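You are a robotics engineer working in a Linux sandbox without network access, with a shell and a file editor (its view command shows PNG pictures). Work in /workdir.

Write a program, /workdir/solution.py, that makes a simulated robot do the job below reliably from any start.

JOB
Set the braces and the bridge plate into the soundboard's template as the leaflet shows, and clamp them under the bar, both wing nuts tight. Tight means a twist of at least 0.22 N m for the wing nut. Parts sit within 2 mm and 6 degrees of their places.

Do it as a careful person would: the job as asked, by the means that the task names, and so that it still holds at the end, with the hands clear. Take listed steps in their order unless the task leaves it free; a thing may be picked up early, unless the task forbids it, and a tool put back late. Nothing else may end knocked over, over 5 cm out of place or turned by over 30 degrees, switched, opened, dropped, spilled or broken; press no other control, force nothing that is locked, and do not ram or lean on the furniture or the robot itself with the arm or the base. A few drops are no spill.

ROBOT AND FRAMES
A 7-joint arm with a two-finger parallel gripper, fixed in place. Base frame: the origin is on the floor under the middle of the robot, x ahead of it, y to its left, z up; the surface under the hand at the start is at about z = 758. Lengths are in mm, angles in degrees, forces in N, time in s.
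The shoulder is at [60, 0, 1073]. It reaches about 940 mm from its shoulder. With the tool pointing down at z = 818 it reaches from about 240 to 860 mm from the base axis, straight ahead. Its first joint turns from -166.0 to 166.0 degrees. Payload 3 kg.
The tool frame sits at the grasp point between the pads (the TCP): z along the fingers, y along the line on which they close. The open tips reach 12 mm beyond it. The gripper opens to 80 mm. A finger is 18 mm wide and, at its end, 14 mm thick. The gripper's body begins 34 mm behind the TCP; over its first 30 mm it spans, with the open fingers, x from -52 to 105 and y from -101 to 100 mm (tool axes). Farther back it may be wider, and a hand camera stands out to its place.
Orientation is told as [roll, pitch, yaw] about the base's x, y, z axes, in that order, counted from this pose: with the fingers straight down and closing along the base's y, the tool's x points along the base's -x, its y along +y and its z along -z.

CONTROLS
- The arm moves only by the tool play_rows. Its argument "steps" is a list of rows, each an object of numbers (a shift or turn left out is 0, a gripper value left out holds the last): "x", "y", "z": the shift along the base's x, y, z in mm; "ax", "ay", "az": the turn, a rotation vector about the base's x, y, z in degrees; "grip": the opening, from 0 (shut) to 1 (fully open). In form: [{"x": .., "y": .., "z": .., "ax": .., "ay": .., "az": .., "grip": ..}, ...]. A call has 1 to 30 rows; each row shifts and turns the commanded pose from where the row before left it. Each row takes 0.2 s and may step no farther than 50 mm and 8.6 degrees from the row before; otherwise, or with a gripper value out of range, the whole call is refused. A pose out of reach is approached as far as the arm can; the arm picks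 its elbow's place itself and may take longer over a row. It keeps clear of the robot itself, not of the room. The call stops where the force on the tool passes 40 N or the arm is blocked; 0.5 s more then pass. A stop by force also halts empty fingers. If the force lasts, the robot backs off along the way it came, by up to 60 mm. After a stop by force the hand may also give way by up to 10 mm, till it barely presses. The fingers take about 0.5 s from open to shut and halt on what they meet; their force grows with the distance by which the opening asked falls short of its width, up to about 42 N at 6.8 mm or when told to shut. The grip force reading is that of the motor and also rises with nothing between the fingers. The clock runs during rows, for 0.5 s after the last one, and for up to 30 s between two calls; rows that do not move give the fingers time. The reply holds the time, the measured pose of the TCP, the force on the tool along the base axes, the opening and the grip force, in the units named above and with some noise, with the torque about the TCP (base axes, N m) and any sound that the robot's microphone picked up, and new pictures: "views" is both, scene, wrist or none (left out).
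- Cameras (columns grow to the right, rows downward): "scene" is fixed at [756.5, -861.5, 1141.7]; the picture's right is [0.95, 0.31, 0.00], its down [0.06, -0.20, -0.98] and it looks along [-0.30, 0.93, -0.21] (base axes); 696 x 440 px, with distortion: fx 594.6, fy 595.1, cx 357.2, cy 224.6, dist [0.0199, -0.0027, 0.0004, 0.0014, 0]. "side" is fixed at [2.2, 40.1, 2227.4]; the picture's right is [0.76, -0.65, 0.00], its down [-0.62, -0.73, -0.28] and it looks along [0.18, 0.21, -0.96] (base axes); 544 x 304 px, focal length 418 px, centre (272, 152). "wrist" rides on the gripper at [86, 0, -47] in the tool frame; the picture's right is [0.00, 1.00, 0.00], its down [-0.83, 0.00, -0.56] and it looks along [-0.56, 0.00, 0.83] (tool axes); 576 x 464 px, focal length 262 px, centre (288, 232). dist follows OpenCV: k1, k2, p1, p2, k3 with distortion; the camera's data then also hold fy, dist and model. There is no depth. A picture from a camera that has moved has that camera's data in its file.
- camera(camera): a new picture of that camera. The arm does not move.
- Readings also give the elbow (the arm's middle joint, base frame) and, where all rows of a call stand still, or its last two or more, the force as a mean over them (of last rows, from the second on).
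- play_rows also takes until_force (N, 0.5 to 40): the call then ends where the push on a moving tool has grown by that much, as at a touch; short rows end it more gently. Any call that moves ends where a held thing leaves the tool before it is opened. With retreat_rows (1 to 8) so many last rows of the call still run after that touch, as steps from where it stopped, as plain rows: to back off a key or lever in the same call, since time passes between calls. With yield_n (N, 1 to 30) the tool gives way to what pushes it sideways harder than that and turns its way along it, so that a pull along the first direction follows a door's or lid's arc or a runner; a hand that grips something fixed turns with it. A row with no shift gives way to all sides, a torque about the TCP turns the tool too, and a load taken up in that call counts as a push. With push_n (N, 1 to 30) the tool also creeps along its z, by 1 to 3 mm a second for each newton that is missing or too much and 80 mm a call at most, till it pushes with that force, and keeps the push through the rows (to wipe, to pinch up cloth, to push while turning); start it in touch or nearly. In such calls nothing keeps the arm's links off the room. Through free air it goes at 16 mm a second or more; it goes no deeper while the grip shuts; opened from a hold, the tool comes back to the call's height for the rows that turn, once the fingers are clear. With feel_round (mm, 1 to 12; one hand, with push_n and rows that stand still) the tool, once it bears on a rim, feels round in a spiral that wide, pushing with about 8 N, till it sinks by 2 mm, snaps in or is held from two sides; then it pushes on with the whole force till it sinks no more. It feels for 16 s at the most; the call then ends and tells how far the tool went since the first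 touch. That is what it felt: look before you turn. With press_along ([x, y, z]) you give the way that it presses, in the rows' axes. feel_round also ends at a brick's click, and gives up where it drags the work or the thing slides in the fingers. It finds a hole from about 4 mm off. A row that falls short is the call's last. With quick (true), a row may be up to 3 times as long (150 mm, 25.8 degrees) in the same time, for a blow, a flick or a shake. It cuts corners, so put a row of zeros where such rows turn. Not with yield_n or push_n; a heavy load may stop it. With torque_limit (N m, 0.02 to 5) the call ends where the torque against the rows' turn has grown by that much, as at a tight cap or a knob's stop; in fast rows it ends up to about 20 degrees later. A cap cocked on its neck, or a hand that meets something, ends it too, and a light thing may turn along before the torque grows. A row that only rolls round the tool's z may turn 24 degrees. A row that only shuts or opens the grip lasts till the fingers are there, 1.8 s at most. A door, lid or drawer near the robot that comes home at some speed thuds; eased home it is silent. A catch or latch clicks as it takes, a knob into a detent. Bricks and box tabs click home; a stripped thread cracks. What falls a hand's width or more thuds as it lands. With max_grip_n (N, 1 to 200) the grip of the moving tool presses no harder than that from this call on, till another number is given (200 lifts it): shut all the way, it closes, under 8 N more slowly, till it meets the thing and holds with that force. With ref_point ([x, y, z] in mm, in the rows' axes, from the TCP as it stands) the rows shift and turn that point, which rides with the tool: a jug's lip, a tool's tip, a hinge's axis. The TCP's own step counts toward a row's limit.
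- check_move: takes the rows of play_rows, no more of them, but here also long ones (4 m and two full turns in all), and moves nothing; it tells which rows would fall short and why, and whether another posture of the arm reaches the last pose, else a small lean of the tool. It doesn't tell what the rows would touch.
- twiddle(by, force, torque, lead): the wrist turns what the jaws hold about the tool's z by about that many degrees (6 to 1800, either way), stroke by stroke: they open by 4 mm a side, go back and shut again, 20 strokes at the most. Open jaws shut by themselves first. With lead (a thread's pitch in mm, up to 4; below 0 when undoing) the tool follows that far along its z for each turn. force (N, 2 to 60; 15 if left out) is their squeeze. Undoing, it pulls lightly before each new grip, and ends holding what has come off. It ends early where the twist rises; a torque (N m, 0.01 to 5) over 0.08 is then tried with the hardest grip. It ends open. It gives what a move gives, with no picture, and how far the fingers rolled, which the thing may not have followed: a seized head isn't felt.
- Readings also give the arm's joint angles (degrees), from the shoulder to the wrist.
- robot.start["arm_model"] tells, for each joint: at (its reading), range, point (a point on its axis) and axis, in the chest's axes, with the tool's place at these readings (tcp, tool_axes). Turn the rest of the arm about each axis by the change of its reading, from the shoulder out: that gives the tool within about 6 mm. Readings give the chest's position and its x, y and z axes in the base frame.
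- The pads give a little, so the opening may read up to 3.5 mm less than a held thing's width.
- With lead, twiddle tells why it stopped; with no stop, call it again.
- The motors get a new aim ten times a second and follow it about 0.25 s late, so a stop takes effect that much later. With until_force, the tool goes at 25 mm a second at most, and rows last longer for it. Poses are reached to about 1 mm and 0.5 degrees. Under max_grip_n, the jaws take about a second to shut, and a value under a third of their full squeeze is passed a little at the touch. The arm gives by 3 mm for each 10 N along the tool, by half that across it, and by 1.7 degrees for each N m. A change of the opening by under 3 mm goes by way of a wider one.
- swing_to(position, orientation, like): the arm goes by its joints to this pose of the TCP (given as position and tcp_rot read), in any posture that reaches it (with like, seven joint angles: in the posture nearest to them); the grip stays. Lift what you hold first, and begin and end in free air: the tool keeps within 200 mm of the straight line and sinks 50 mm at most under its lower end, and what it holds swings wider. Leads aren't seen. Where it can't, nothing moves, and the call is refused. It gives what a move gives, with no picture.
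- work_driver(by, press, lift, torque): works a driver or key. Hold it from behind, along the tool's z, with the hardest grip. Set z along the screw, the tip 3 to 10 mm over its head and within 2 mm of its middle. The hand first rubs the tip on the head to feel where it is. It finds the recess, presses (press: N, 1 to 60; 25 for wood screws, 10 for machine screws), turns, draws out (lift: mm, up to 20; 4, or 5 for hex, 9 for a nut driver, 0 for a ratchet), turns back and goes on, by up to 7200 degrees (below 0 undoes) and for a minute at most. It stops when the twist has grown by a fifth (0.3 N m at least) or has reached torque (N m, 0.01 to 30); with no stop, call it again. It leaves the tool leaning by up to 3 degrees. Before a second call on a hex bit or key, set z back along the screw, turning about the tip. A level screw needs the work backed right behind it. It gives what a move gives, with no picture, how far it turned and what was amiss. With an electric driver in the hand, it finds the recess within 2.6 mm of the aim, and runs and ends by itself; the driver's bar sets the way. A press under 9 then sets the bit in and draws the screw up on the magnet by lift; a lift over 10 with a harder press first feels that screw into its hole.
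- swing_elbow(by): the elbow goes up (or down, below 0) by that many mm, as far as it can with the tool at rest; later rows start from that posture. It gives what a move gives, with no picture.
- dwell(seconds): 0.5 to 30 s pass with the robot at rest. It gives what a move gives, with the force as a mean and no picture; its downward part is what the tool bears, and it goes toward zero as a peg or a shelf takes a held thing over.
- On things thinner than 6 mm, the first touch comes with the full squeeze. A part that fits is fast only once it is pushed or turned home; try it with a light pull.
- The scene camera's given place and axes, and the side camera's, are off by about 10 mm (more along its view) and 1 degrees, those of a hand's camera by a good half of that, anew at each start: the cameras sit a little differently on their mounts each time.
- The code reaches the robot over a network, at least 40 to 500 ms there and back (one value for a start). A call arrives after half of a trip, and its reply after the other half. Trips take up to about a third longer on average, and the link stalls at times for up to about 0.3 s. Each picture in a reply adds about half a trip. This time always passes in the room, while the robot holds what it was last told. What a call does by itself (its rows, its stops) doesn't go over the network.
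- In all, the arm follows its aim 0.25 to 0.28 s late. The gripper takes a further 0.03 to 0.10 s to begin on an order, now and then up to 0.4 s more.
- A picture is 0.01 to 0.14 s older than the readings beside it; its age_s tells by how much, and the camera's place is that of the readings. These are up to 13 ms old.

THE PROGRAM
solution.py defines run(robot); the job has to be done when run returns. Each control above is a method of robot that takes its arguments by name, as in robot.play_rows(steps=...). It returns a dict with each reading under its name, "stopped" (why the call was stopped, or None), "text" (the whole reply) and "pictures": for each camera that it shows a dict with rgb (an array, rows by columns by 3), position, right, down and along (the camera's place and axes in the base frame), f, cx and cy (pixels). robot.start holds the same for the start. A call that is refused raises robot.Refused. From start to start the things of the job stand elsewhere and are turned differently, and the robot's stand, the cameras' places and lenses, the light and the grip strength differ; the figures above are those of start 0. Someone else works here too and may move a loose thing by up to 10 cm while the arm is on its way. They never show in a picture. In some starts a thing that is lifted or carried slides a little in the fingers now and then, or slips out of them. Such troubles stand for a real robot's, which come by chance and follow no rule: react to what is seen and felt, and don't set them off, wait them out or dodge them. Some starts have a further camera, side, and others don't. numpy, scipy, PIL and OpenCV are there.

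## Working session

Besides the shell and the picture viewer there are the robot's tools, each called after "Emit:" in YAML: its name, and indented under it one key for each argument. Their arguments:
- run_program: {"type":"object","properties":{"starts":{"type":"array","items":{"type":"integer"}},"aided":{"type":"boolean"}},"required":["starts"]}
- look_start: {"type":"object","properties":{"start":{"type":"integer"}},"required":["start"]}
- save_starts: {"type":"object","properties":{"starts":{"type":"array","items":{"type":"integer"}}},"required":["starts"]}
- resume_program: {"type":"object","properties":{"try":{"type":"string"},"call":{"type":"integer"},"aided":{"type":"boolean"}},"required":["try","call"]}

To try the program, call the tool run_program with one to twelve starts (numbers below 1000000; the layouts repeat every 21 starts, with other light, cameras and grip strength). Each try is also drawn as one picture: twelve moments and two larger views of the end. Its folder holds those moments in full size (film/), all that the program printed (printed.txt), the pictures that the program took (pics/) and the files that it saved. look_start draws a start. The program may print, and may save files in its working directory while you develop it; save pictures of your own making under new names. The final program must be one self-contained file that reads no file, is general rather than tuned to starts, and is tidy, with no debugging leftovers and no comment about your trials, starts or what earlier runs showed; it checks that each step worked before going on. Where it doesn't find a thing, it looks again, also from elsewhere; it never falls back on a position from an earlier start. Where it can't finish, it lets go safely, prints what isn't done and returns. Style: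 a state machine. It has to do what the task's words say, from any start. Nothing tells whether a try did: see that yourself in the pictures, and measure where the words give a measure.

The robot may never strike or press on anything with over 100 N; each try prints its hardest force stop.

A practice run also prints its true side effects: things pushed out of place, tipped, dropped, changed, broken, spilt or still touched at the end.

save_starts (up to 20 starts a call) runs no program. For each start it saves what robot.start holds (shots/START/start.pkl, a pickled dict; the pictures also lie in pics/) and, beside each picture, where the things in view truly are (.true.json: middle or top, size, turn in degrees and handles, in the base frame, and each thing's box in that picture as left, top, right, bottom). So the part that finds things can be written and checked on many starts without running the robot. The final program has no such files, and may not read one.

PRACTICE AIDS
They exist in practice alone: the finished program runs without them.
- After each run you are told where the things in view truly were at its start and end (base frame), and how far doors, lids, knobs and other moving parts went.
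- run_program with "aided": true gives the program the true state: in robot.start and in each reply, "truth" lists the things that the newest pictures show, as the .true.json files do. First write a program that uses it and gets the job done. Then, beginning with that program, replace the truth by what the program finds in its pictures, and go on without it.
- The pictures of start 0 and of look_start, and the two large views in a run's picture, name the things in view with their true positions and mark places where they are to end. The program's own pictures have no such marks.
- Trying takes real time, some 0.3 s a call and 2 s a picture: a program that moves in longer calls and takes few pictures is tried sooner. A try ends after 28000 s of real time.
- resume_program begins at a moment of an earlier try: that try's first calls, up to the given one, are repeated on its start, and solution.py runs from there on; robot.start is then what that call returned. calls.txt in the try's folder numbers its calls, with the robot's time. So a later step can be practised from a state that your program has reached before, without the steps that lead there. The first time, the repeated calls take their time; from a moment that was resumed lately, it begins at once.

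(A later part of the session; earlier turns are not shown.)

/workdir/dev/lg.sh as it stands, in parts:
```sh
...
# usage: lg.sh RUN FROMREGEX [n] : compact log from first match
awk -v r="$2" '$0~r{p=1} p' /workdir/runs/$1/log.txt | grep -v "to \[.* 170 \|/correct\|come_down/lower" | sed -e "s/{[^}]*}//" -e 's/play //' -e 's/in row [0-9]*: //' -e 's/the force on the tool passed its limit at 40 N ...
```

```bash
cd /workdir; for r in 066_start335 066_start330; do echo == $r; grep -E "RESULT|LAID|TROUBLE|trace|   part|EXC|^slide|^survey" runs/$r/log.txt | sed -E 's/from .* -> /-> /; s/array//g; s/np.float64//g' | cut -c1-190; done
```

```text
== 066_start335
survey wing nut t 19.4 pic 6
   part [ 338.34 -166.06    0.  ] 96 grasp (([ 0. ,  0. , 14.2]), 0, ([0., 0.]), 28, (0.0)) slide False cpu 0
RESULT 1 setbacks 0 rounds 1
LAID 1 [-139. -156.]
   trace wing nut -> [-166.98 -161.36   -0.24] [ -0.26   1.4  -41.64]  0.76 pics [14, 15, 16]
   part [-166.98 -161.36   -0.24] -42 grasp (([ 2.97, -1.58, 16.21]), 152, ([ 7.51, 14.13]), 22, (14.0)) slide False cpu 0
RESULT 2 setbacks 0 rounds 1
LAID 2 [-239.   55.]
   trace wing nut -> [-257.16   78.96   -0.02] [ -0.57  -0.85 129.47] ON WINGS 0.51 pics [18, 19, 20]
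  TROUBLE the hand has no room at the wing nut
   trace wing nut -> [-257.66   79.06   -0.72] [ -0.14  -0.7  130.05] ON WINGS 0.47 pics [21, 22, 23]
  TROUBLE the hand has no room at the wing nut
survey wing nut t 142.2 pic 24
   trace wing nut -> [-257.14   78.57   -0.06] [  1.08  -0.69 131.  ] ON WINGS 0.72 pics [30, 28, 29]
   trace wing nut -> [ -15.87 -239.82   -3.  ] [ 0.31 -0.24 88.74] SIDE- 0.03 pics [34, 33, 31]
   trace wing nut -> [-468.04  -37.19    6.71] [ 10.03  -4.44 -43.69]  0.39 pics [29, 30, 28]
   trace wing nut -> [-354.48 -182.75   -1.11] [   0.58    2.2  -157.52] ON WINGS 0.17 pics [29, 30, 28]
   trace wing nut -> [ 573.96 -154.63   -0.92] [-19.55  -0.53   6.87] SIDE- 0.1 pics [25, 26, 24]
   trace wing nut -> [-252.98  -87.64    1.03] [ 2.45 -0.66 91.4 ]  0.17 pics [31, 30, 28]
   trace wing nut -> [-257.1    78.43    0.  ] [  0.86  -0.89 130.5 ] ON WINGS 0.74 pics [30, 31, 28]
   trace wing nut -> [467.79 -81.11  -5.3 ] [  1.56 -13.28 -77.77] SIDE- 0.1 pics [26, 25, 27]
   trace wing nut -> [322.74 -69.75   1.1 ] [-0.59 -7.64 60.96]  0.17 pics [27, 26, 33]
   trace wing nut -> [657.93 -77.71  -1.27] [   1.73    0.68 -104.09] SIDE- 0.21 pics [26, 25, 24]
   trace wing nut -> [322.23 -70.09   1.41] [  0.2  -11.01  61.03]  0.18 pics [26, 27, 33]
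   trace wing nut -> [663.24 -30.58  -0.08] [ -3.    -4.7  -79.75] SIDE- 0.37 pics [26, 25, 24]
   trace wing nut -> [287.81  12.94  -2.29] [-1.63 -5.11 95.73] SIDE+ 0.14 pics [27, 26, 33]
   trace wing nut -> [620.01  29.29   3.57] [ -3.08 -12.55 -32.91] SIDE- 0.33 pics [26, 25, 27]
   trace wing nut -> [476.49  26.67   2.64] [ -1.12   2.84 -28.92] SIDE- 0.15 pics [26, 27, 25]
   trace wing nut -> [421.46  85.12  -0.86] [-4.61 -7.2  77.76]  0.16 pics [26, 27, 25]
   trace wing nut -> [259.06 169.76  45.06] [ 11.33 -28.46  55.74]  0.24 pics [27, 26, 24]
   trace wing nut -> [-215.11   -4.52   33.36] [ 2.76 -5.94 -8.37] SIDE- 0.21 pics [31, 30, 32]
   trace wing nut -> [-256.9    78.21    0.31] [  1.1    1.22 130.35] ON WINGS 0.79 pics [31, 32, 30]
   trace wing nut -> [-39.27 -51.14  18.99] [  0.31  -0.06 132.57] SIDE- 0.17 pics [31, 32, 33]
   trace wing nut -> [-40.39 189.5   33.12] [   1.51   -5.19 -155.54] SIDE+ 0.33 pics [32, 31, 30]
   trace wing nut -> [30.27  5.78 18.67] [ -1.7   -1.45 134.54] SIDE+ 0.17 pics [32, 33, 31]
   trace wing nut -> [ 98.75 184.14  33.89] [ -7.35 -10.18 -15.39] SIDE- 0.36 pics [32, 33, 27]
   trace wing nut -> [238.33 -97.58  15.81] [ 3.87  4.24 61.52]  0.4 pics [33, 27, 32]
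   trace wing nut -> [231.94 182.1   40.86] [-0.23 -0.32  6.89]  0.4 pics [27, 33, 32]
   trace wing nut -> [-257.48   79.     -0.22] [ -0.34  -0.72 129.69] ON WINGS 0.68 pics [35, 36, 37]
  TROUBLE the hand has no room at the wing nut
   trace wing nut -> [-257.49   78.75   -0.16] [ -0.08  -0.95 129.84] ON WINGS 0.66 pics [38, 39, 40]
  TROUBLE the hand has no room at the wing nut
survey wing nut t 250.9 pic 41
   trace wing nut -> [-257.02   79.02   -0.29] [ -0.1   -0.32 128.98] ON WINGS 0.73 pics [48, 47, 45]
   trace wing nut -> [  63.24 -250.59   -2.96] [   0.8     0.73 -128.89] SIDE+ 0.13 pics [51, 48, 41]
   trace wing nut -> [-472.1   -36.21    3.61] [-1.4  -1.65 97.82]  0.27 pics [46, 45, 47]
   trace wing nut -> [-361.41 -146.9     2.71] [-8.01  1.59 26.08] ON WINGS 0.14 pics [46, 45, 47]
   trace wing nut -> [585.92 -76.56  -1.83] [  3.5  -12.25  77.54] SIDE+ 0.17 pics [42, 43, 41]
   trace wing nut -> [-214.23   -6.34   36.11] [ -0.46   4.04 178.5 ] SIDE- 0.16 pics [47, 48, 45]
   trace wing nut -> [-254.08   78.6    -2.47] [ -2.14   5.87 142.93] ON WINGS 0.31 pics [47, 48, 45]
   trace wing nut -> [461.1  -77.26   2.65] [  8.99   1.22 106.9 ] ON WINGS 0.13 pics [43, 42, 41]
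   trace wing nut -> [357.22 -43.55  -0.06] [-10.06  -5.39  95.8 ]  0.22 pics [44, 43, 41]
   trace wing nut -> [657.96 -78.92  -1.11] [ -1.6   -2.99 107.63] SIDE+ 0.27 pics [42, 43, 41]
   trace wing nut -> [356.93 -43.48  -0.1 ] [-8.81 -7.35 96.78]  0.24 pics [43, 44, 41]
   trace wing nut -> [584.42 -28.53   1.16] [ -2.69  -5.04 149.06]  0.24 pics [43, 42, 44]
   trace wing nut -> [287.33  14.4    6.35] [  3.26   7.5  -92.72] ON WINGS 0.21 pics [44, 43, 41]
   trace wing nut -> [585.03 100.08   0.91] [-4.4  -0.12 38.14] SIDE- 0.28 pics [43, 42, 44]
   trace wing nut -> [479.23  31.07  -3.77] [-10.12  14.45 -68.11] ON WINGS 0.18 pics [43, 42, 44]
   trace wing nut -> [420.69  90.12   1.17] [  2.7   19.72 -22.43] ON WINGS 0.16 pics [43, 44, 42]
   trace wing nut -> [255.9  185.47  53.95] [ -8.8  -33.73  56.02] SIDE- 0.25 pics [44, 43, 50]
   trace wing nut -> [-214.86   -4.5    34.01] [-1.31  0.27 -1.26] SIDE- 0.23 pics [48, 47, 45]
   trace wing nut -> [-257.     78.99   -0.27] [ -0.06  -0.39 129.19] ON WINGS 0.73 pics [48, 47, 45]
   trace wing nut -> [ 3.16 -0.92 20.19] [ -1.66 -11.09 168.5 ] SIDE+ 0.28 pics [48, 51, 47]
   trace wing nut -> [-108.31  189.26   49.53] [  3.45 -30.33  57.25]  0.38 pics [49, 48, 47]
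   trace wing nut -> [125.67  -1.63  26.98] [ -1.12   1.2  179.77] ON WINGS 0.17 pics [50, 49, 51]
   trace wing nut -> [ 92.58 167.69  48.2 ] [  8.32   3.29 -22.75] SIDE- 0.29 pics [49, 50, 48]
   trace wing nut -> [250.86 -86.21  16.97] [ -1.48 -15.9   68.71]  0.3 pics [50, 44, 49]
   trace wing nut -> [217.97 178.87  33.27] [ 12.13  17.82 -17.97]  0.37 pics [50, 44, 43]
   trace wing nut -> [-257.27   78.81   -0.19] [ -0.29  -0.65 129.71] ON WINGS 0.68 pics [52, 53, 54]
   part [-257.27   78.81   -0.19] 130 grasp None slide (0.0, 0.0, ([ 10.  , -17.32]), ([  6.05, -24.26])) cpu 1
slide_clear wing nut t 336.1 pic 55
   trace wing nut -> [-248.12   68.33   -0.47] [  2.34  -0.47 140.09] SIDE- 0.68 pics [56, 57, 58]
   part [-248.12   68.33   -0.47] 140 grasp None slide (0.0, 0.0, ([ 10.  , -17.32]), ([ -0.58, -24.99])) cpu 1
slide_clear wing nut t 366.2 pic 59
   trace wing nut -> [-238.79   54.08    2.11] [   4.86   14.64 -162.56]  0.48 pics [60, 61, 62]
   part [-238.79   54.08    2.11] -163 grasp (([-3.26,  0.81, 16.21]), -14, ([ -3.87, -15.52]), 24, (15.2)) slide False cpu 1
RESULT 3 setbacks 4 rounds 7
LAID 3 [235.  63.]
   trace wing nut -> [210.99  60.12  17.87] [-0.55  0.54  8.03]  0.68 pics [64, 65, 66]
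   part [210.99  60.12  17.87] 8 grasp (([ 0. ,  0. , 14.2]), 14, ([0., 0.]), 28, (2.0)) slide False cpu 0
  TROUBLE the wing nut is not where it was
   trace wing nut -> [211.01  60.1   17.9 ] [-0.18 -0.1   7.83]  0.77 pics [68, 69, 70]
   part [211.01  60.1   17.9 ] 8 grasp (([ 0. ,  0. , 14.2]), 14, ([0., 0.]), 28, (2.0)) slide False cpu 0
  TROUBLE the wing nut is not where it was
survey wing nut t 479.8 pic 72
   trace wing nut -> [  43.69 -248.45   -0.04] [  1.35  -0.58 -29.97]  0.03 pics [82, 81, 79]
   trace wing nut -> [-467.98  -37.26    6.94] [ 10.24  -5.87 -43.25]  0.4 pics [77, 78, 76]
   trace wing nut -> [-354.16 -182.98   -0.5 ] [   6.99    2.3  -154.54] ON WINGS 0.16 pics [77, 78, 76]
   trace wing nut -> [583.33 -77.23  -4.08] [  0.94  -0.71 117.22] SIDE+ 0.1 pics [73, 74, 72]
   trace wing nut -> [-208.15   -3.63   37.74] [  5.43  -1.82 -92.45] SIDE+ 0.19 pics [79, 78, 76]
   trace wing nut -> [-278.51   53.28    6.71] [ -6.02   6.6  110.23]  0.24 pics [78, 79, 76]
   trace wing nut -> [466.03 -80.98  -5.17] [ 10.86  -9.82 -76.49] SIDE- 0.09 pics [74, 73, 75]
   trace wing nut -> [321.56 -71.34   1.13] [ 0.13 -1.36 61.09]  0.14 pics [75, 74, 81]
   trace wing nut -> [662.75 -82.33  -1.67] [  7.89 -13.08 -90.86] SIDE- 0.25 pics [74, 73, 72]
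   trace wing nut -> [321.51 -71.38   1.14] [ 0.25 -1.32 61.11]  0.14 pics [74, 75, 81]
   trace wing nut -> [670.71 -28.46   0.15] [ 3.16  4.01 93.05] SIDE- 0.31 pics [74, 73, 72]
   trace wing nut -> [366.22  19.26  -2.39] [  -4.74    1.69 -169.24]  0.16 pics [75, 74, 81]
   trace wing nut -> [619.19  29.06   4.35] [ -1.44 -10.81 -37.  ] SIDE- 0.36 pics [74, 73, 75]
   trace wing nut -> [469.08  22.87  -4.21] [ 0.22  0.34 51.23]  0.2 pics [74, 75, 73]
   trace wing nut -> [422.46  93.78  -3.43] [ -1.39  27.67 -28.81] ON WINGS 0.31 pics [74, 75, 73]
   trace wing nut -> [239.83 177.39  39.96] [  1.02 -28.23 115.8 ] ON WINGS 0.32 pics [75, 74, 72]
   trace wing nut -> [-214.43   -6.39   35.35] [  7.24 -11.05  -5.58] SIDE- 0.25 pics [79, 78, 80]
   trace wing nut -> [-285.61   42.92    0.83] [ -4.37  -1.06 -87.14]  0.2 pics [79, 80, 78]
   trace wing nut -> [-41.23 -52.95  19.12] [  0.65  -0.66 132.21] SIDE- 0.18 pics [79, 80, 81]
   trace wing nut -> [-35.42 193.29  29.87] [   8.9    -3.89 -175.23] SIDE+ 0.29 pics [80, 79, 78]
   trace wing nut -> [-23.87 -46.38  23.24] [-0.63 -0.5  45.07]  0.24 pics [80, 81, 79]
   trace wing nut -> [ 98.5 184.4  33.8] [ -7.09  -8.96 -16.04] SIDE- 0.4 pics [80, 81, 75]
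   trace wing nut -> [238.94 -98.99  15.46] [-7.5  11.52 45.48]  0.37 pics [81, 75, 80]
   trace wing nut -> [211.41  60.05  17.87] [ 0.72 -0.29  7.91]  0.87 pics [75, 81, 80]
   trace wing nut -> [210.87  60.22  17.75] [-0.11 -0.05  7.87]  0.77 pics [83, 84, 85]
   part [210.87  60.22  17.75] 8 grasp (([ 0. ,  0. , 14.2]), 14, ([0., 0.]), 28, (2.0)) slide False cpu 0
  TROUBLE the wing nut is not where it was
   trace wing nut -> [211.26  60.22  17.81] [   0.24   -0.07 -172.25]  0.82 pics [87, 88, 89]
   part [211.26  60.22  17.81] -172 grasp (([ 0. ,  0. , 14.2]), 14, ([0., 0.]), 28, (2.0)) slide False cpu 0
RESULT 4 setbacks 3 rounds 4
LAID 4 [-163. -149.]
   trace wing nut -> [-163.28 -154.35   -0.31] [   0.68    1.29 -160.25] ON WINGS 0.09 pics [91, 92, 93]
survey wing nut t 634.7 pic 94
   trace wing nut -> [-161.46 -156.99   -3.21] [ -2.29   3.87 -25.44] ON WINGS 0.2 pics [101, 98, 100]
   trace wing nut -> [  46.54 -250.03    0.1 ] [   0.27    0.05 -161.6 ] SIDE- 0.01 pics [104, 103, 101]
   trace wing nut -> [-470.19  -36.12    4.99] [  9.     3.42 -81.07]  0.4 pics [99, 100, 98]
   trace wing nut -> [-375.5  -108.12    2.89] [  6.11  -3.84 131.82]  0.2 pics [99, 100, 98]
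   trace wing nut -> [ 578.69 -151.03    5.59] [  5.94  13.01 118.16] ON WINGS 0.15 pics [95, 96, 94]
   trace wing nut -> [-165.52 -155.39    5.08] [  -1.3   -10.72 -137.62] SIDE- 0.22 pics [101, 98, 100]
   trace wing nut -> [-255.7   -48.79   -0.48] [-11.05  -0.93 178.31] SIDE+ 0.18 pics [101, 100, 98]
   trace wing nut -> [-280.43   56.29    4.24] [ 4.62 -1.13 76.85]  0.26 pics [100, 101, 98]
   trace wing nut -> [392.3  -95.3    1.01] [19.28 -7.93 57.37]  0.1 pics [96, 95, 97]
   trace wing nut -> [351.74 -43.8   -1.69] [11.21  9.19 85.13]  0.2 pics [97, 96, 103]
   trace wing nut -> [663.23 -82.1   -2.43] [  8.62 -12.39 -91.14] SIDE- 0.32 pics [96, 95, 94]
   trace wing nut -> [358.57 -33.86  -2.19] [ -2.33   2.73 -53.08] SIDE- 0.15 pics [96, 97, 103]
   trace wing nut -> [670.94 -28.24   0.21] [ 0.65  3.64 90.37] SIDE- 0.25 pics [96, 95, 94]
   trace wing nut -> [285.23  13.26   1.71] [ 0.16  2.17 47.85] SIDE- 0.15 pics [97, 96, 103]
   trace wing nut -> [619.57  28.54   4.63] [ -1.73 -12.83 -32.93] SIDE- 0.31 pics [96, 95, 97]
   trace wing nut -> [471.23  25.35  -3.01] [ 0.45 -1.47 42.29]  0.19 pics [96, 97, 95]
   trace wing nut -> [417.36  83.81   3.84] [ 7.77 -5.67 77.56]  0.16 pics [96, 97, 95]
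   trace wing nut -> [232.26 180.49  33.32] [  3.06 -32.38  88.44] ON WINGS 0.34 pics [97, 96, 94]
   trace wing nut -> [-160.74 -150.91    3.58] [ 12.44 -31.21  77.4 ]  0.78 pics [101, 100, 102]
   trace wing nut -> [-279.74   81.38   -0.66] [ 0.94  7.79 -0.27] SIDE+ 0.21 pics [101, 102, 100]
   trace wing nut -> [-22.99 -45.21  24.06] [ 3.28  0.47 45.24]  0.16 pics [101, 102, 103]
   trace wing nut -> [-70.07 190.33  24.99] [  -9.52   22.48 -163.72]  0.31 pics [102, 101, 100]
   trace wing nut -> [-46.46 -69.61  22.8 ] [   2.02   -0.19 -134.82]  0.16 pics [102, 103, 101]
   trace wing nut -> [ 43.65 186.04  27.14] [ -8.29  -0.53 166.67]  0.25 pics [102, 103, 97]
   trace wing nut -> [238.55 -98.75  15.56] [-0.71 12.19 60.96]  0.36 pics [103, 97, 102]
   trace wing nut -> [232.87 181.98  40.53] [-2.7  -5.62 -0.01]  0.28 pics [97, 103, 102]
   trace wing nut -> [-166.65 -159.34   -0.7 ] [ -2.39   2.72 118.64]  0.07 pics [105, 106, 107]
   part [248.57 -94.92   0.  ] 68 grasp None slide (0.0, 0.0, ([0., 0.]), ([11.98, -9.02])) cpu 1
slide_clear wing nut t 730.0 pic 108
   trace wing nut -> [ 259.41 -104.33    0.08] [ 0.36 -0.26 67.44]  0.69 pics [109, 110, 111]
   part [ 259.41 -104.33    0.08] 67 grasp (([ 0. ,  0. , 14.2]), 0, ([0., 0.]), 24, (2.0)) slide False cpu 0
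RESULT 5 setbacks 0 rounds 2
LAID 5 [228. -64.]
   trace wing nut -> [242.37 -66.8   -0.11] [  0.28   0.5  -33.88]  0.6 pics [113, 114, 115]
   part [242.37 -66.8   -0.11] -34 grasp (([ 0. ,  0. , 14.2]), -152, ([0., 0.]), 28, (4.0)) slide False cpu 0
RESULT 6 setbacks 0 rounds 1
   EXC carry/travel the part has left the hand at [231.14  36.79 102.02] gap 0.0 t 821.9 stopped in row 29: the held thing left the tool; the commanded pose is now the measured one
   trace wing nut -> [234.47  16.23  -0.02] [ -0.47   0.52 -89.93]  0.85 pics [117, 118, 119]
   part [234.47  16.23  -0.02] -90 grasp None slide (0.0, 0.0, ([0., 0.]), ([ 19.5 , -72.42])) cpu 1
slide_clear wing nut t 832.9 pic 120
  TROUBLE the wing nut is not where it was
survey wing nut t 846.1 pic 121
   trace wing nut -> [234.67  15.14  17.23] [ -2.49  -0.3  -89.63]  0.41 pics [124, 123, 121]
   trace wing nut -> [  28.49 -288.51   -0.34] [  0.5   -0.08 117.59]  0.03 pics [131, 130, 128]
   trace wing nut -> [-468.41  -37.11    6.63] [  9.21  -5.38 -44.41]  0.4 pics [126, 127, 125]
   trace wing nut -> [-386.63  -75.73    0.38] [ 12.59  -1.49 127.05]  0.32 pics [126, 127, 125]
   trace wing nut -> [-160.15 -150.95    4.35] [  3.62 -32.94  82.95]  0.67 pics [128, 125, 127]
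   trace wing nut -> [ 575.41 -153.34   -0.89] [-22.08 -12.16  -4.74] SIDE- 0.15 pics [122, 123, 121]
   trace wing nut -> [-255.2   -54.1    -0.03] [  -4.18    0.15 -178.83] SIDE+ 0.17 pics [128, 127, 125]
   trace wing nut -> [-286.52   56.35    3.42] [ 9.55  5.35 74.14]  0.28 pics [127, 128, 125]
   trace wing nut -> [460.07 -76.72   1.78] [-4.2  -2.16 96.72] ON WINGS 0.15 pics [123, 122, 124]
   trace wing nut -> [319.34 -73.32   2.06] [ 4.45  7.68 57.15]  0.19 pics [124, 123, 130]
   trace wing nut -> [662.07 -78.94   5.8 ] [-23.59   1.72  72.27] SIDE- 0.1 pics [123, 122, 121]
   trace wing nut -> [319.71 -72.8    1.88] [ 4.58  7.93 57.66]  0.18 pics [123, 124, 130]
   trace wing nut -> [664.8  -27.93   1.31] [ 1.14 -0.41 79.64] SIDE- 0.2 pics [123, 122, 121]
   trace wing nut -> [284.89  13.15   1.68] [ 0.64  5.06 47.4 ] SIDE- 0.14 pics [124, 123, 130]
   trace wing nut -> [619.43  29.46   4.27] [ -1.36 -12.09 -35.45] SIDE- 0.33 pics [123, 122, 124]
   trace wing nut -> [471.96  29.96   3.69] [  3.25  23.99 -50.27] ON WINGS 0.16 pics [123, 124, 122]
   trace wing nut -> [424.13  84.45  -4.05] [-14.53  -0.37  79.12]  0.31 pics [123, 124, 122]
   trace wing nut -> [232.05 180.94  32.92] [  1.86 -31.4   86.91] ON WINGS 0.3 pics [124, 123, 121]
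   trace wing nut -> [-160.96 -150.99    3.84] [ 13.08 -30.69  77.54]  0.77 pics [128, 127, 129]
   trace wing nut -> [-119.05  183.43   43.34] [   8.55   21.74 -114.33]  0.31 pics [128, 129, 127]
   trace wing nut -> [-21.99 -44.38  23.36] [  -0.3    -0.78 -134.34]  0.21 pics [128, 129, 130]
   trace wing nut -> [-36.97 189.13  33.51] [  7.74   6.   175.94] SIDE+ 0.34 pics [129, 128, 127]
   trace wing nut -> [32.8   9.9  22.56] [  -1.72   -3.15 -139.81]  0.23 pics [129, 130, 128]
   trace wing nut -> [ 48.98 184.22  34.9 ] [  1.35 -19.65 171.49]  0.41 pics [129, 130, 124]
   trace wing nut -> [209.6   -8.12  37.69] [  -1.81   -9.14 -113.02]  0.22 pics [130, 124, 129]
   trace wing nut -> [233.78 178.55  30.08] [  1.41 -16.86   0.5 ]  0.34 pics [124, 130, 129]
   trace wing nut -> [-164.47 -153.24   -1.02] [  -5.5     2.8  -143.53] SIDE+ 0.07 pics [132, 133, 134]
   part [234.61  16.28   0.  ] 90 grasp None slide (0.0, 0.0, ([0., 0.]), ([ 19.72, -72.36])) cpu 1
slide_clear wing nut t 935.8 pic 135
   trace wing nut -> [254.16 -56.44  -0.03] [ -0.74   0.58 -89.64]  0.61 pics [136, 137, 138]
   part [254.16 -56.44  -0.03] -90 grasp (([ 0. ,  0. , 14.2]), 180, ([0., 0.]), 22, (6.0)) slide False cpu 0
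RESULT 7 setbacks 2 rounds 3
LAID 7 [234. -55.]
   trace wing nut -> [243.8  -57.45  -0.29] [   0.21   -0.66 -122.55]  0.68 pics [140, 141, 142]
   part [243.8  -57.45  -0.29] -123 grasp None slide (0.0, 0.0, ([-9.27, 23.8 ]), ([12.64, -8.07])) cpu 1
slide_clear wing nut t 1020.7 pic 143
   trace wing nut -> [256.02 -64.99  -0.16] [ 0.43 -0.46 61.63]  0.69 pics [144, 145, 146]
   part [256.02 -64.99  -0.16] 62 grasp (([ 0. ,  0. , 14.2]), 0, ([0., 0.]), 22, (6.0)) slide False cpu 0
RESULT 8 setbacks 0 rounds 2
== 066_start330
survey wing nut t 24.8 pic 7
   part [524.76 -27.23   0.  ] 149 grasp (([ 0. ,  0. , 14.2]), 0, ([0., 0.]), 28, (0.0)) slide False cpu 0
RESULT 1 setbacks 0 rounds 1
   EXC carry/travel the part has left the hand at [265.39  56.33  61.84] gap 0.0 t 76.0 stopped in row 20: the held thing left the tool; the commanded pose is now the measured one
   trace wing nut -> [344.73  44.78  -0.37] [ -0.2   -0.12 177.14]  0.8 pics [15, 16, 17]
   part [344.73  44.78  -0.37] 177 grasp (([ 0. ,  0. , 14.2]), 0, ([0., 0.]), 24, (2.0)) slide False cpu 0
RESULT 2 setbacks 1 rounds 1
LAID 2 [237. -95.]
   trace wing nut -> [241.78 -92.08   0.15] [  -0.1    -0.19 -119.33]  0.54 pics [19, 20, 21]
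   part [241.78 -92.08   0.15] -119 grasp None slide (0.0, 0.0, ([0., 0.]), ([14.53, -3.71])) cpu 1
slide_clear wing nut t 118.4 pic 22
   trace wing nut -> [255.56 -97.02   0.24] [ 0.39 -0.19 60.97]  0.75 pics [23, 24, 25]
   part [255.56 -97.02   0.24] 61 grasp (([ 1.7 ,  0.  , 15.33]), 0, ([0., 8.]), 24, (4.0)) slide False cpu 0
RESULT 3 setbacks 0 rounds 2
LAID 3 [  33. -156.]
   trace wing nut -> [  31.76 -168.41    0.2 ] [  0.28  -0.2  -90.04]  0.43 pics [27, 28, 29]
   part [  31.76 -168.41    0.2 ] -90 grasp (([ 0. ,  0. , 14.2]), 180, ([0., 0.]), 28, (0.0)) slide False cpu 0
RESULT 4 setbacks 0 rounds 1
LAID 4 [233. -81.]
   trace wing nut -> [241.69 -79.12  -0.03] [  0.65   0.96 -39.89]  0.61 pics [31, 32, 33]
   part [241.69 -79.12  -0.03] -40 grasp (([ 0. ,  0. , 14.2]), -152, ([0., 0.]), 22, (10.0)) slide False cpu 0
RESULT 5 setbacks 0 rounds 1
LAID 5 [ 105. -149.]
   trace wing nut -> [  77.37 -182.1     1.32] [  1.76   8.44 113.41]  0.2 pics [35, 36, 37]
survey wing nut t 292.3 pic 38
   part [  76.65 -180.81    0.  ] 102 grasp (([ 0. ,  0. , 14.2]), -14, ([0., 0.]), 28, (2.0)) slide False cpu 0
RESULT 6 setbacks 0 rounds 1
LAID 6 [229.  91.]
   trace wing nut -> [234.57 150.08   0.54] [  0.57  -0.   138.8 ]  0.61 pics [50, 51, 52]
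   part [234.57 150.08   0.54] 139 grasp None slide (0.0, 0.0, ([0., 0.]), ([11.29, -9.88])) cpu 1
slide_clear wing nut t 383.3 pic 53
   trace wing nut -> [245.7  141.14   0.1 ] [  0.1   -0.83 139.56]  0.54 pics [54, 55, 56]
   part [245.7  141.14   0.1 ] 140 grasp (([ 0. ,  0. , 14.2]), 28, ([0., 0.]), 24, (6.0)) slide False cpu 0
RESULT 7 setbacks 0 rounds 2
LAID 7 [236. -71.]
   trace wing nut -> [280.49 -58.3   -0.58] [ 2.45 -0.79  1.66] SIDE- 0.62 pics [58, 59, 60]
   part [280.49 -58.3   -0.58] 2 grasp None slide (0.0, 0.0, ([0., 0.]), ([-10.19, -22.83])) cpu 1
slide_clear wing nut t 459.3 pic 61
   trace wing nut -> [286.89 -63.43   0.37] [ 0.7  -0.18 -3.16] ON WINGS 0.6 pics [62, 63, 64]
   part [286.89 -63.43   0.37] -3 grasp None slide (0.0, 0.0, ([0., 0.]), ([-26.56, -48.16])) cpu 5
slide_clear wing nut t 496.6 pic 65
   trace wing nut -> [283.02 -66.8   -0.5 ] [-3.29 -1.94  2.63] SIDE+ 0.63 pics [66, 67, 68]
   part [283.02 -66.8   -0.5 ] 3 grasp None slide (0.0, 0.0, ([0., 0.]), ([-14.67, -20.24])) cpu 1
slide_clear wing nut t 536.6 pic 69
   trace wing nut -> [259.33 -70.81   0.46] [  0.13   0.39 -39.97]  0.55 pics [70, 71, 72]
   part [259.33 -70.81   0.46] -40 grasp (([ 0. ,  0. , 14.2]), 180, ([0., 0.]), 28, (0.0)) slide False cpu 0
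RESULT 8 setbacks 0 rounds 4
```

```bash
cd /workdir; cat dev/dryE.txt; diff <(cut -d' ' -f1,3- dev/dryE.txt) <(cat dev/dryC.txt dev/dryD.txt | cut -d' ' -f1,3- ) | head -40
```

```text
300 12 
301 23 cost 44 aside long t@[-486.0, 5.0],58
302 12 
303 36 press long t@[-488.0, -98.0],86
304 11 
305 17 
306 15 
307 12 
308 19 
309 12 
310 22 press long t@[-502.0, -104.0],48; pinch wing n@[241.0, -14.0],82
311 17 cost 32 aside bridge@[321.0, 154.0],4; press finger@[247.0, 10.0],106
312 18 
313 15 press finger@[241.0, -123.0],111
314 18 press finger@[236.0, -35.0],-98
315 13 
316 16 
317 31 press red-ma@[-242.0, 2.0],-92; press long t@[-461.0, 7.0],49
318 24 rake! blue-m@[-499.0, -70.0],-89
319 18 
320 14 
321 15 cost 25 aside bridge@[334.0, 131.0],4
322 13 
323 13 cost 22 aside bridge@[355.0, 193.0],-5
324 18 
325 23 press long t@[-479.0, 77.0],31
326 18 cost 21 aside bridge@[344.0, 191.0],-32; press blue-m@[-244.0, 23.0],90
327 15 press finger@[316.0, 240.0],-80
328 13 
329 14 press finger@[487.0, 57.0],13
30a31,64
> 330 
> 331 
> 332 
> 400 press long t@[-496.0, -30.0],71
> 401 
> 402 
> 403 press finger@[240.0, 89.0],-113; pinch wing n@[234.0, 209.0],9
> 404 cost 29 aside bridge@[305.0, 190.0],2
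> 405 
> 406 cost 24 aside bridge@[394.0, 189.0],-35; pinch wing n@[229.0, 226.0],170
> 407 
> 408 press blue-m@[-243.0, 33.0],85; cost 29 aside long t@[-472.0, 47.0],61
> 409 press red-ma@[-459.0, -71.0],93
> 410 cost 21 aside bridge@[302.0, 126.0],1
> 411 press red-ma@[-234.0, -31.0],89
> 412 rake! long t@[-499.0, 41.0],89
> 413 
> 414 press finger@[384.0, 179.0],-39
> 415 press long t@[-415.0, 97.0],31
> 416 
> 417 press long t@[-449.0, 73.0],45
> 418 pinch wing n@[249.0, 263.0],179; pinch wing n@[231.0, 234.0],179
> 419 
> 420 press finger@[237.0, 105.0],-88
> 421 cost 27 aside short @[380.0, 239.0],-2
> 422 press blue-m@[-501.0, -10.0],-86
> 423 cost 26 aside bridge@[336.0, 232.0],-3
> 424 press finger@[431.0, -145.0],80; press finger@[197.0, 211.0],56
> 425 
> 426 
> 427 press finger@[307.0, 146.0],18
> 428 press blue-m@[-241.0, 24.0],93
> 429 
> 430 pinch wing n@[233.0, 252.0],-171
```

```bash
cd /workdir; cat dev/src/35_trace.py; grep -n "def wing_contrasts" -A32 dev/src/30_fit.py; cat dev/nutpics.py; grep -E "fit .*hover" runs/066_start335/log.txt | cut -c1-150
```

```text
# ---------------------------------------------------------------------------- a strayed part

EDGE_BINS = 12
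ANYHOW = (2, 2, 2, 3, 2, 3)
NEAR_SEAT = (1.5, 1.5, 2, 2, 2, 1)
# Poses tried, their spreads in mm, the blur in pixels, and how many are kept.
SEARCH_ROUNDS = [(30000, (2, 5, 10, 20), 3, 100), (6000, (1, 2, 5), 2, 20), (3000, (0.5, 1), 1.5, 6)]


def edge_distances(view):
    """Distances to the nearest edge, as one picture for each direction, one below the other."""
    smooth = cv2.GaussianBlur(view.lab * np.float32((1, 2, 2)), (0, 0), 0.8)
    across, down = (cv2.Sobel(smooth, cv2.CV_32F, *order) for order in ((1, 0), (0, 1)))
    channel = (across ** 2 + down ** 2).argmax(2)[..., None]
    across, down = (np.take_along_axis(slope, channel, 2)[..., 0] for slope in (across, down))
    edges = cv2.Canny(across.astype(np.int16), down.astype(np.int16), 10, 20, L2gradient=True) > 0
    direction = np.degrees(np.arctan2(across, -down))
    askew = [np.abs(wrap(2 * direction - 360 * k / EDGE_BINS)) > 36 for k in range(EDGE_BINS)]
    return np.concatenate([cv2.distanceTransform(np.uint8(~edges | mask), cv2.DIST_L2, 5) for mask in askew])


def settle(kind, places, terrain):
    """The poses in which a part would rest on the terrain at some places (x, y, yaw)."""
    along = np.linspace(3 - kind.length / 2, kind.length / 2 - 3, max(kind.length // 6, 9))
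    axes = np.c_[np.cos(np.radians(places[:, 2])), np.sin(np.radians(places[:, 2]))]
    ground = sample(terrain, places[:, None, :2] + along[:, None] * axes[:, None] - MAP_ORIGIN)
    slopes = np.linspace(-1, 1, 21) * np.abs(np.linspace(-1, 1, 21)) * min(0.6, 40 / kind.length)
    heights = np.array([(ground - slope * along).max(1) + abs(slope) for slope in slopes])
    pitch = -np.degrees(np.arctan(slopes[heights.argmin(0)]))
    poses = np.tile(np.eye(4), (len(places), 1, 1))
    poses[:, :3, :3] = Rotation.from_euler('yz', np.c_[pitch, places[:, 2]], degrees=True).as_matrix()
    poses[:, :3, 3] = np.c_[places[:, :2], heights.min(0)]
    return poses


def can_rest(thing, terrain):
    """Whether a thing is fairly level, below the studs' tops and no deeper than a slot allows."""
    points = apply(thing.pose, lattice(np.array([-0.5, 0.5]) * thing.kind.length, (0, 0), (0, 0), 2))
    sunk = np.median(sample(terrain, points[:, :2] - MAP_ORIGIN) - points[:, 2])
    return thing.pose[2, 2] > 0.7 and thing.pose[2, 3] < STUD_TOP + 4 and sunk < 5.5


def edge_merit(kind, poses, views, distances, blur):
    """How near the rim of a part's top comes to edges in the views, for many poses."""
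    points, tangents, _, _ = outline(Thing(kind, np.eye(4)), (0, 0, 1e4))
    sides = [np.flatnonzero(side) for side in four_sides(kind, points, tangents)]
    shares = []
    for side in (side[::len(side) // 6 + 1] for side in sides):
        rim, ahead = (np.swapaxes(poses[:, :3, :3] @ local.T + poses[:, :3, 3:], 1, 2)
                      for local in (points[side], points[side] + tangents[side]))
        near, seen = 0.1, 1
        for view, distance in zip(views, distances):
            pixels = view.project(rim)
            shown = sample(view.open_area, pixels)
            right, down = np.moveaxis(view.project(ahead) - pixels, -1, 0)
            direction = np.round(np.arctan2(down, right) / np.pi * EDGE_BINS) % EDGE_BINS
            pixels[..., 1] += direction * len(view.rgb)
            near += np.sum(shown / (1 + (sample(distance, pixels) / blur) ** 2), axis=1)
            seen += shown.sum(1)
        shares.append(near / seen)
    return np.sqrt(shares[0] * shares[1]) * shares[2] * shares[3]


def trace(kind, trail, views, terrain):
    """Searches round a trail of poses for a part at rest. Returns it and its support."""
    chance = np.random.default_rng(0)
    ground = cv2.dilate(terrain, np.ones((7, 7)))
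    distances = [edge_distances(view) for view in views]
    step = np.array([1, 1, 115 / kind.length])
    found = []
    for posture in postures(kind):
        places = np.array([(*place[:2, 3], bearing(place[:3, 0]) + flip) for place in trail
                           for flip in ((0, 180) if posture.toppled_from else (0,))])
        for count, spreads, blur, keep in SEARCH_ROUNDS:
            scatter = chance.normal(size=(count, 3)) * chance.choice(spreads, (count, 1))
            places = chance.choice(places, count) + scatter * step
            poses = settle(posture, places, ground)
            order = np.argsort(-edge_merit(posture, poses, views, distances, blur))
            distinct = np.unique(np.round(places[order] / (6 * step)), axis=0, return_index=True)[1]
            best = order[np.sort(distinct)[:keep]]
            places, poses = places[best], poses[best]
        found += [fit(Thing(posture, place), views, ANYHOW, (5, 3, 2, 1.5)) for place in poses]
    found = [(thing, support * min(2 * filling(thing, views), 1) *
              (can_rest(thing, terrain) and not is_empty_slot(thing, views))) for thing, support in found]
    thing, support = max(found, key=lambda pair: pair[1] * (pair[0].pose[2, 2] ** 4 if kind is NUT else 1))
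    if thing.kind.mark:
        ways = [thing, Thing(kind, thing.pose @ pose(yaw=180))]
        thing = max(ways, key=lambda way: hue(kind.mark, core(way)[1], views))
    return thing, support


def hue(colour, points, views):
    """How strongly some points show red or blue."""
    pixels = [sample(view.log_rgb, view.project(points))[view.shows(points)] for view in views]
    red, green, blue = np.concatenate([np.zeros((1, 3)), *pixels]).mean(0)
    return red - green if colour == 'red' else blue - red


def is_empty_slot(thing, views):
    """The plate's slot has nearly the plate's own outline, but not its colour."""
    return thing.kind is PLATE and hue(PLATE.colour, core(thing)[0], views) < 0.45


def fit_in_seat(kind, seat, views):
    """Looks for a part in or near a seat. Returns it and its support."""
    thing, support = fit(Thing(kind, seat), views, NEAR_SEAT, (7, 4, 2, 1.5))
    return thing, 0.0 if is_empty_slot(thing, views) else support


240:def wing_contrasts(place, views):
241-    """How much the upper edges of both wings stand out from what lies beside them, for each yaw."""
242-    edge = np.array([(11, 0, 15), (13, 0, 18), (15, 0, 20), (16.5, 0, 20), (18, 0, 19.5)])
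243-    contrasts = []
244-    for yaw, side in product(WING_YAWS, (0, 180)):
245-        points = [apply(place @ pose(yaw=yaw + side), edge + (0, y, 0)) for y in (0, -4, 4)]
246-        values = [[sample(view.log_rgb[..., 0], view.project(line)) for line in points] for view in views]
247-        on, left, right = np.moveaxis(values, 1, 0)
248-        contrasts.append(np.mean(np.clip(np.abs(on - (left + right) / 2), 0, 0.5)))
249-    return np.sqrt(np.reshape(contrasts, (-1, 2)).prod(1))
250-
251-
252-def find_things(views, wanted, region):
253-    """Finds parts of the wanted kinds (a list, with repeats) within a region of the map."""
254-    free, filled = carve(views, 3)
255-    filled = cv2.morphologyEx((filled & region).astype(np.uint8), cv2.MORPH_OPEN, np.ones((2, 2)))
256-    count, labels, stats, _ = cv2.connectedComponentsWithStats(grown(filled, 1).astype(np.uint8))
257-    found = find_nuts(views, region) if NUT in wanted else []
258-    for i in range(1, count):
259-        left, top, width, height, area = stats[i]
260-        size = int(np.hypot(width, height)) + 24
261-        corner = np.array([left + (width - size) // 2, top + (height - size) // 2])
262-        shift = np.c_[np.eye(2), -corner]
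263-        blob, room = (cv2.warpAffine(mask.astype(np.uint8), shift, (size, size))
264-                      for mask in (labels == i, free))
265-        for kind in dict.fromkeys(wanted):
266-            if kind is NUT or area < 0.15 * kind.length * kind.width or size < 0.8 * kind.length:
267-                continue
268-            things = [Thing(kind, place) for place in guesses(kind, blob, room, MAP_ORIGIN + corner)]
269-            for thing in things:
270-                near = views_of(thing, views)
271-                if near and filling(thing, near) > 0.5 and (not kind.mark or has_mark(thing, near)):
272-                    seen, support = fit(thing, near, ON_FLAT)
import sys,glob,json,numpy as np,cv2
d=glob.glob(f'/workdir/runs/{sys.argv[1]}')[0]; P=np.array(eval(sys.argv[2]),float); lo=int(sys.argv[3]); ims=[]
for f in sorted(glob.glob(d+'/pics/*_wrist.json')):
    n=int(f.split('/')[-1][:3]); j=json.load(open(f))
    if n<lo: continue
    l=np.array([j['right'],j['down'],j['along']])@(P-j['position']); u=l[:2]/l[2]*j['f']+(j['cx'],j['cy'])
    if 0<l[2] and np.linalg.norm(l)<float(sys.argv[4]) and 0<u[0]<576 and 0<u[1]<464:
        Z=l[2]/70; M=np.array([[Z,0,130-Z*u[0]],[0,Z,130-Z*u[1]]]); im=cv2.warpAffine(cv2.imread(f[:-4]+'png'),M,(260,260),flags=cv2.INTER_CUBIC)
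        cv2.putText(im,f'{n} d{np.linalg.norm(l):.0f}',(3,14),0,.5,(0,255,255),1); ims.append(im)
print(len(ims)); ims=ims[:24]; ims+=[ims[0]*0]*(-len(ims)%6)
cv2.imwrite('/workdir/dev/t.png',np.vstack([np.hstack(ims[i:i+6]) for i in range(0,len(ims),6)]))
   fit take/hover wing nut [-0.02  0.02  0.    0.    0.   -0.18] 0.62 pics [13]
   fit take/hover wing nut [-0.07 -0.01  0.   -0.    0.    1.57] 0.42 pics [17]
   fit slide_clear/hover wing nut [ 0.19 -0.05  0.   -0.    0.   -0.29] 0.56 pics [55]
   fit slide_clear/hover wing nut [-0.26 -0.15  0.    0.    0.    1.1 ] 0.54 pics [59]
   fit take/hover wing nut [ 0.18 -0.17  0.   -0.   -0.   -2.6 ] 0.45 pics [63]
   fit take/hover wing nut [ 0.56 -0.1   0.   -0.    0.   -0.05] 0.67 pics [67]
   fit take/hover wing nut [ 0.29 -0.17  0.    0.    0.   -0.11] 0.77 pics [71]
   fit take/hover wing nut [ 0.71 -0.28  0.    0.    0.   -0.07] 0.77 pics [86]
   fit take/hover wing nut [ 0.19 -0.2   0.    0.   -0.    0.05] 0.69 pics [90]
   fit slide_clear/hover wing nut [ 0.21  0.07  0.    0.    0.   -0.77] 0.77 pics [108]
   fit take/hover wing nut [-0.59  0.14  0.    0.   -0.   -0.63] 0.75 pics [112]
   fit take/hover wing nut [-0.08 -0.03  0.    0.    0.    0.2 ] 0.52 pics [116]
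   fit slide_clear/hover wing nut [ 0.14  0.1   0.   -0.   -0.    0.38] 0.17 pics [120]
   fit slide_clear/hover wing nut [-0.33  0.18  0.    0.    0.   -0.36] 0.18 pics [135]
   fit take/hover wing nut [0.18 0.14 0.   0.   0.   0.16] 0.76 pics [139]
   fit slide_clear/hover wing nut [ 0.66 -0.26  0.    0.    0.    0.12] 0.58 pics [143]
   fit take/hover wing nut [ 0.01  0.17  0.   -0.    0.    0.26] 0.8 pics [147]
```

```bash
cd /workdir; cat dev/show3.py; python3 dev/show3.py 3 066_start335:67 066_start335:90 066_start335:120 066_start335:91 066_start335:92 066_start335:93
```

```text
# show3.py cols RUN:pic ...  (full pictures from several runs)
from load import *
ims=[];Rs={}
for a in sys.argv[2:]:
    r,i=a.split(':'); R=Rs.setdefault(r,None) or Run(r); Rs[r]=R
    im=bgr(R.view(int(i))); cv2.putText(im,a,(5,25),0,0.7,(0,255,255),2); ims.append(im)
tile(ims,int(sys.argv[1]))
```

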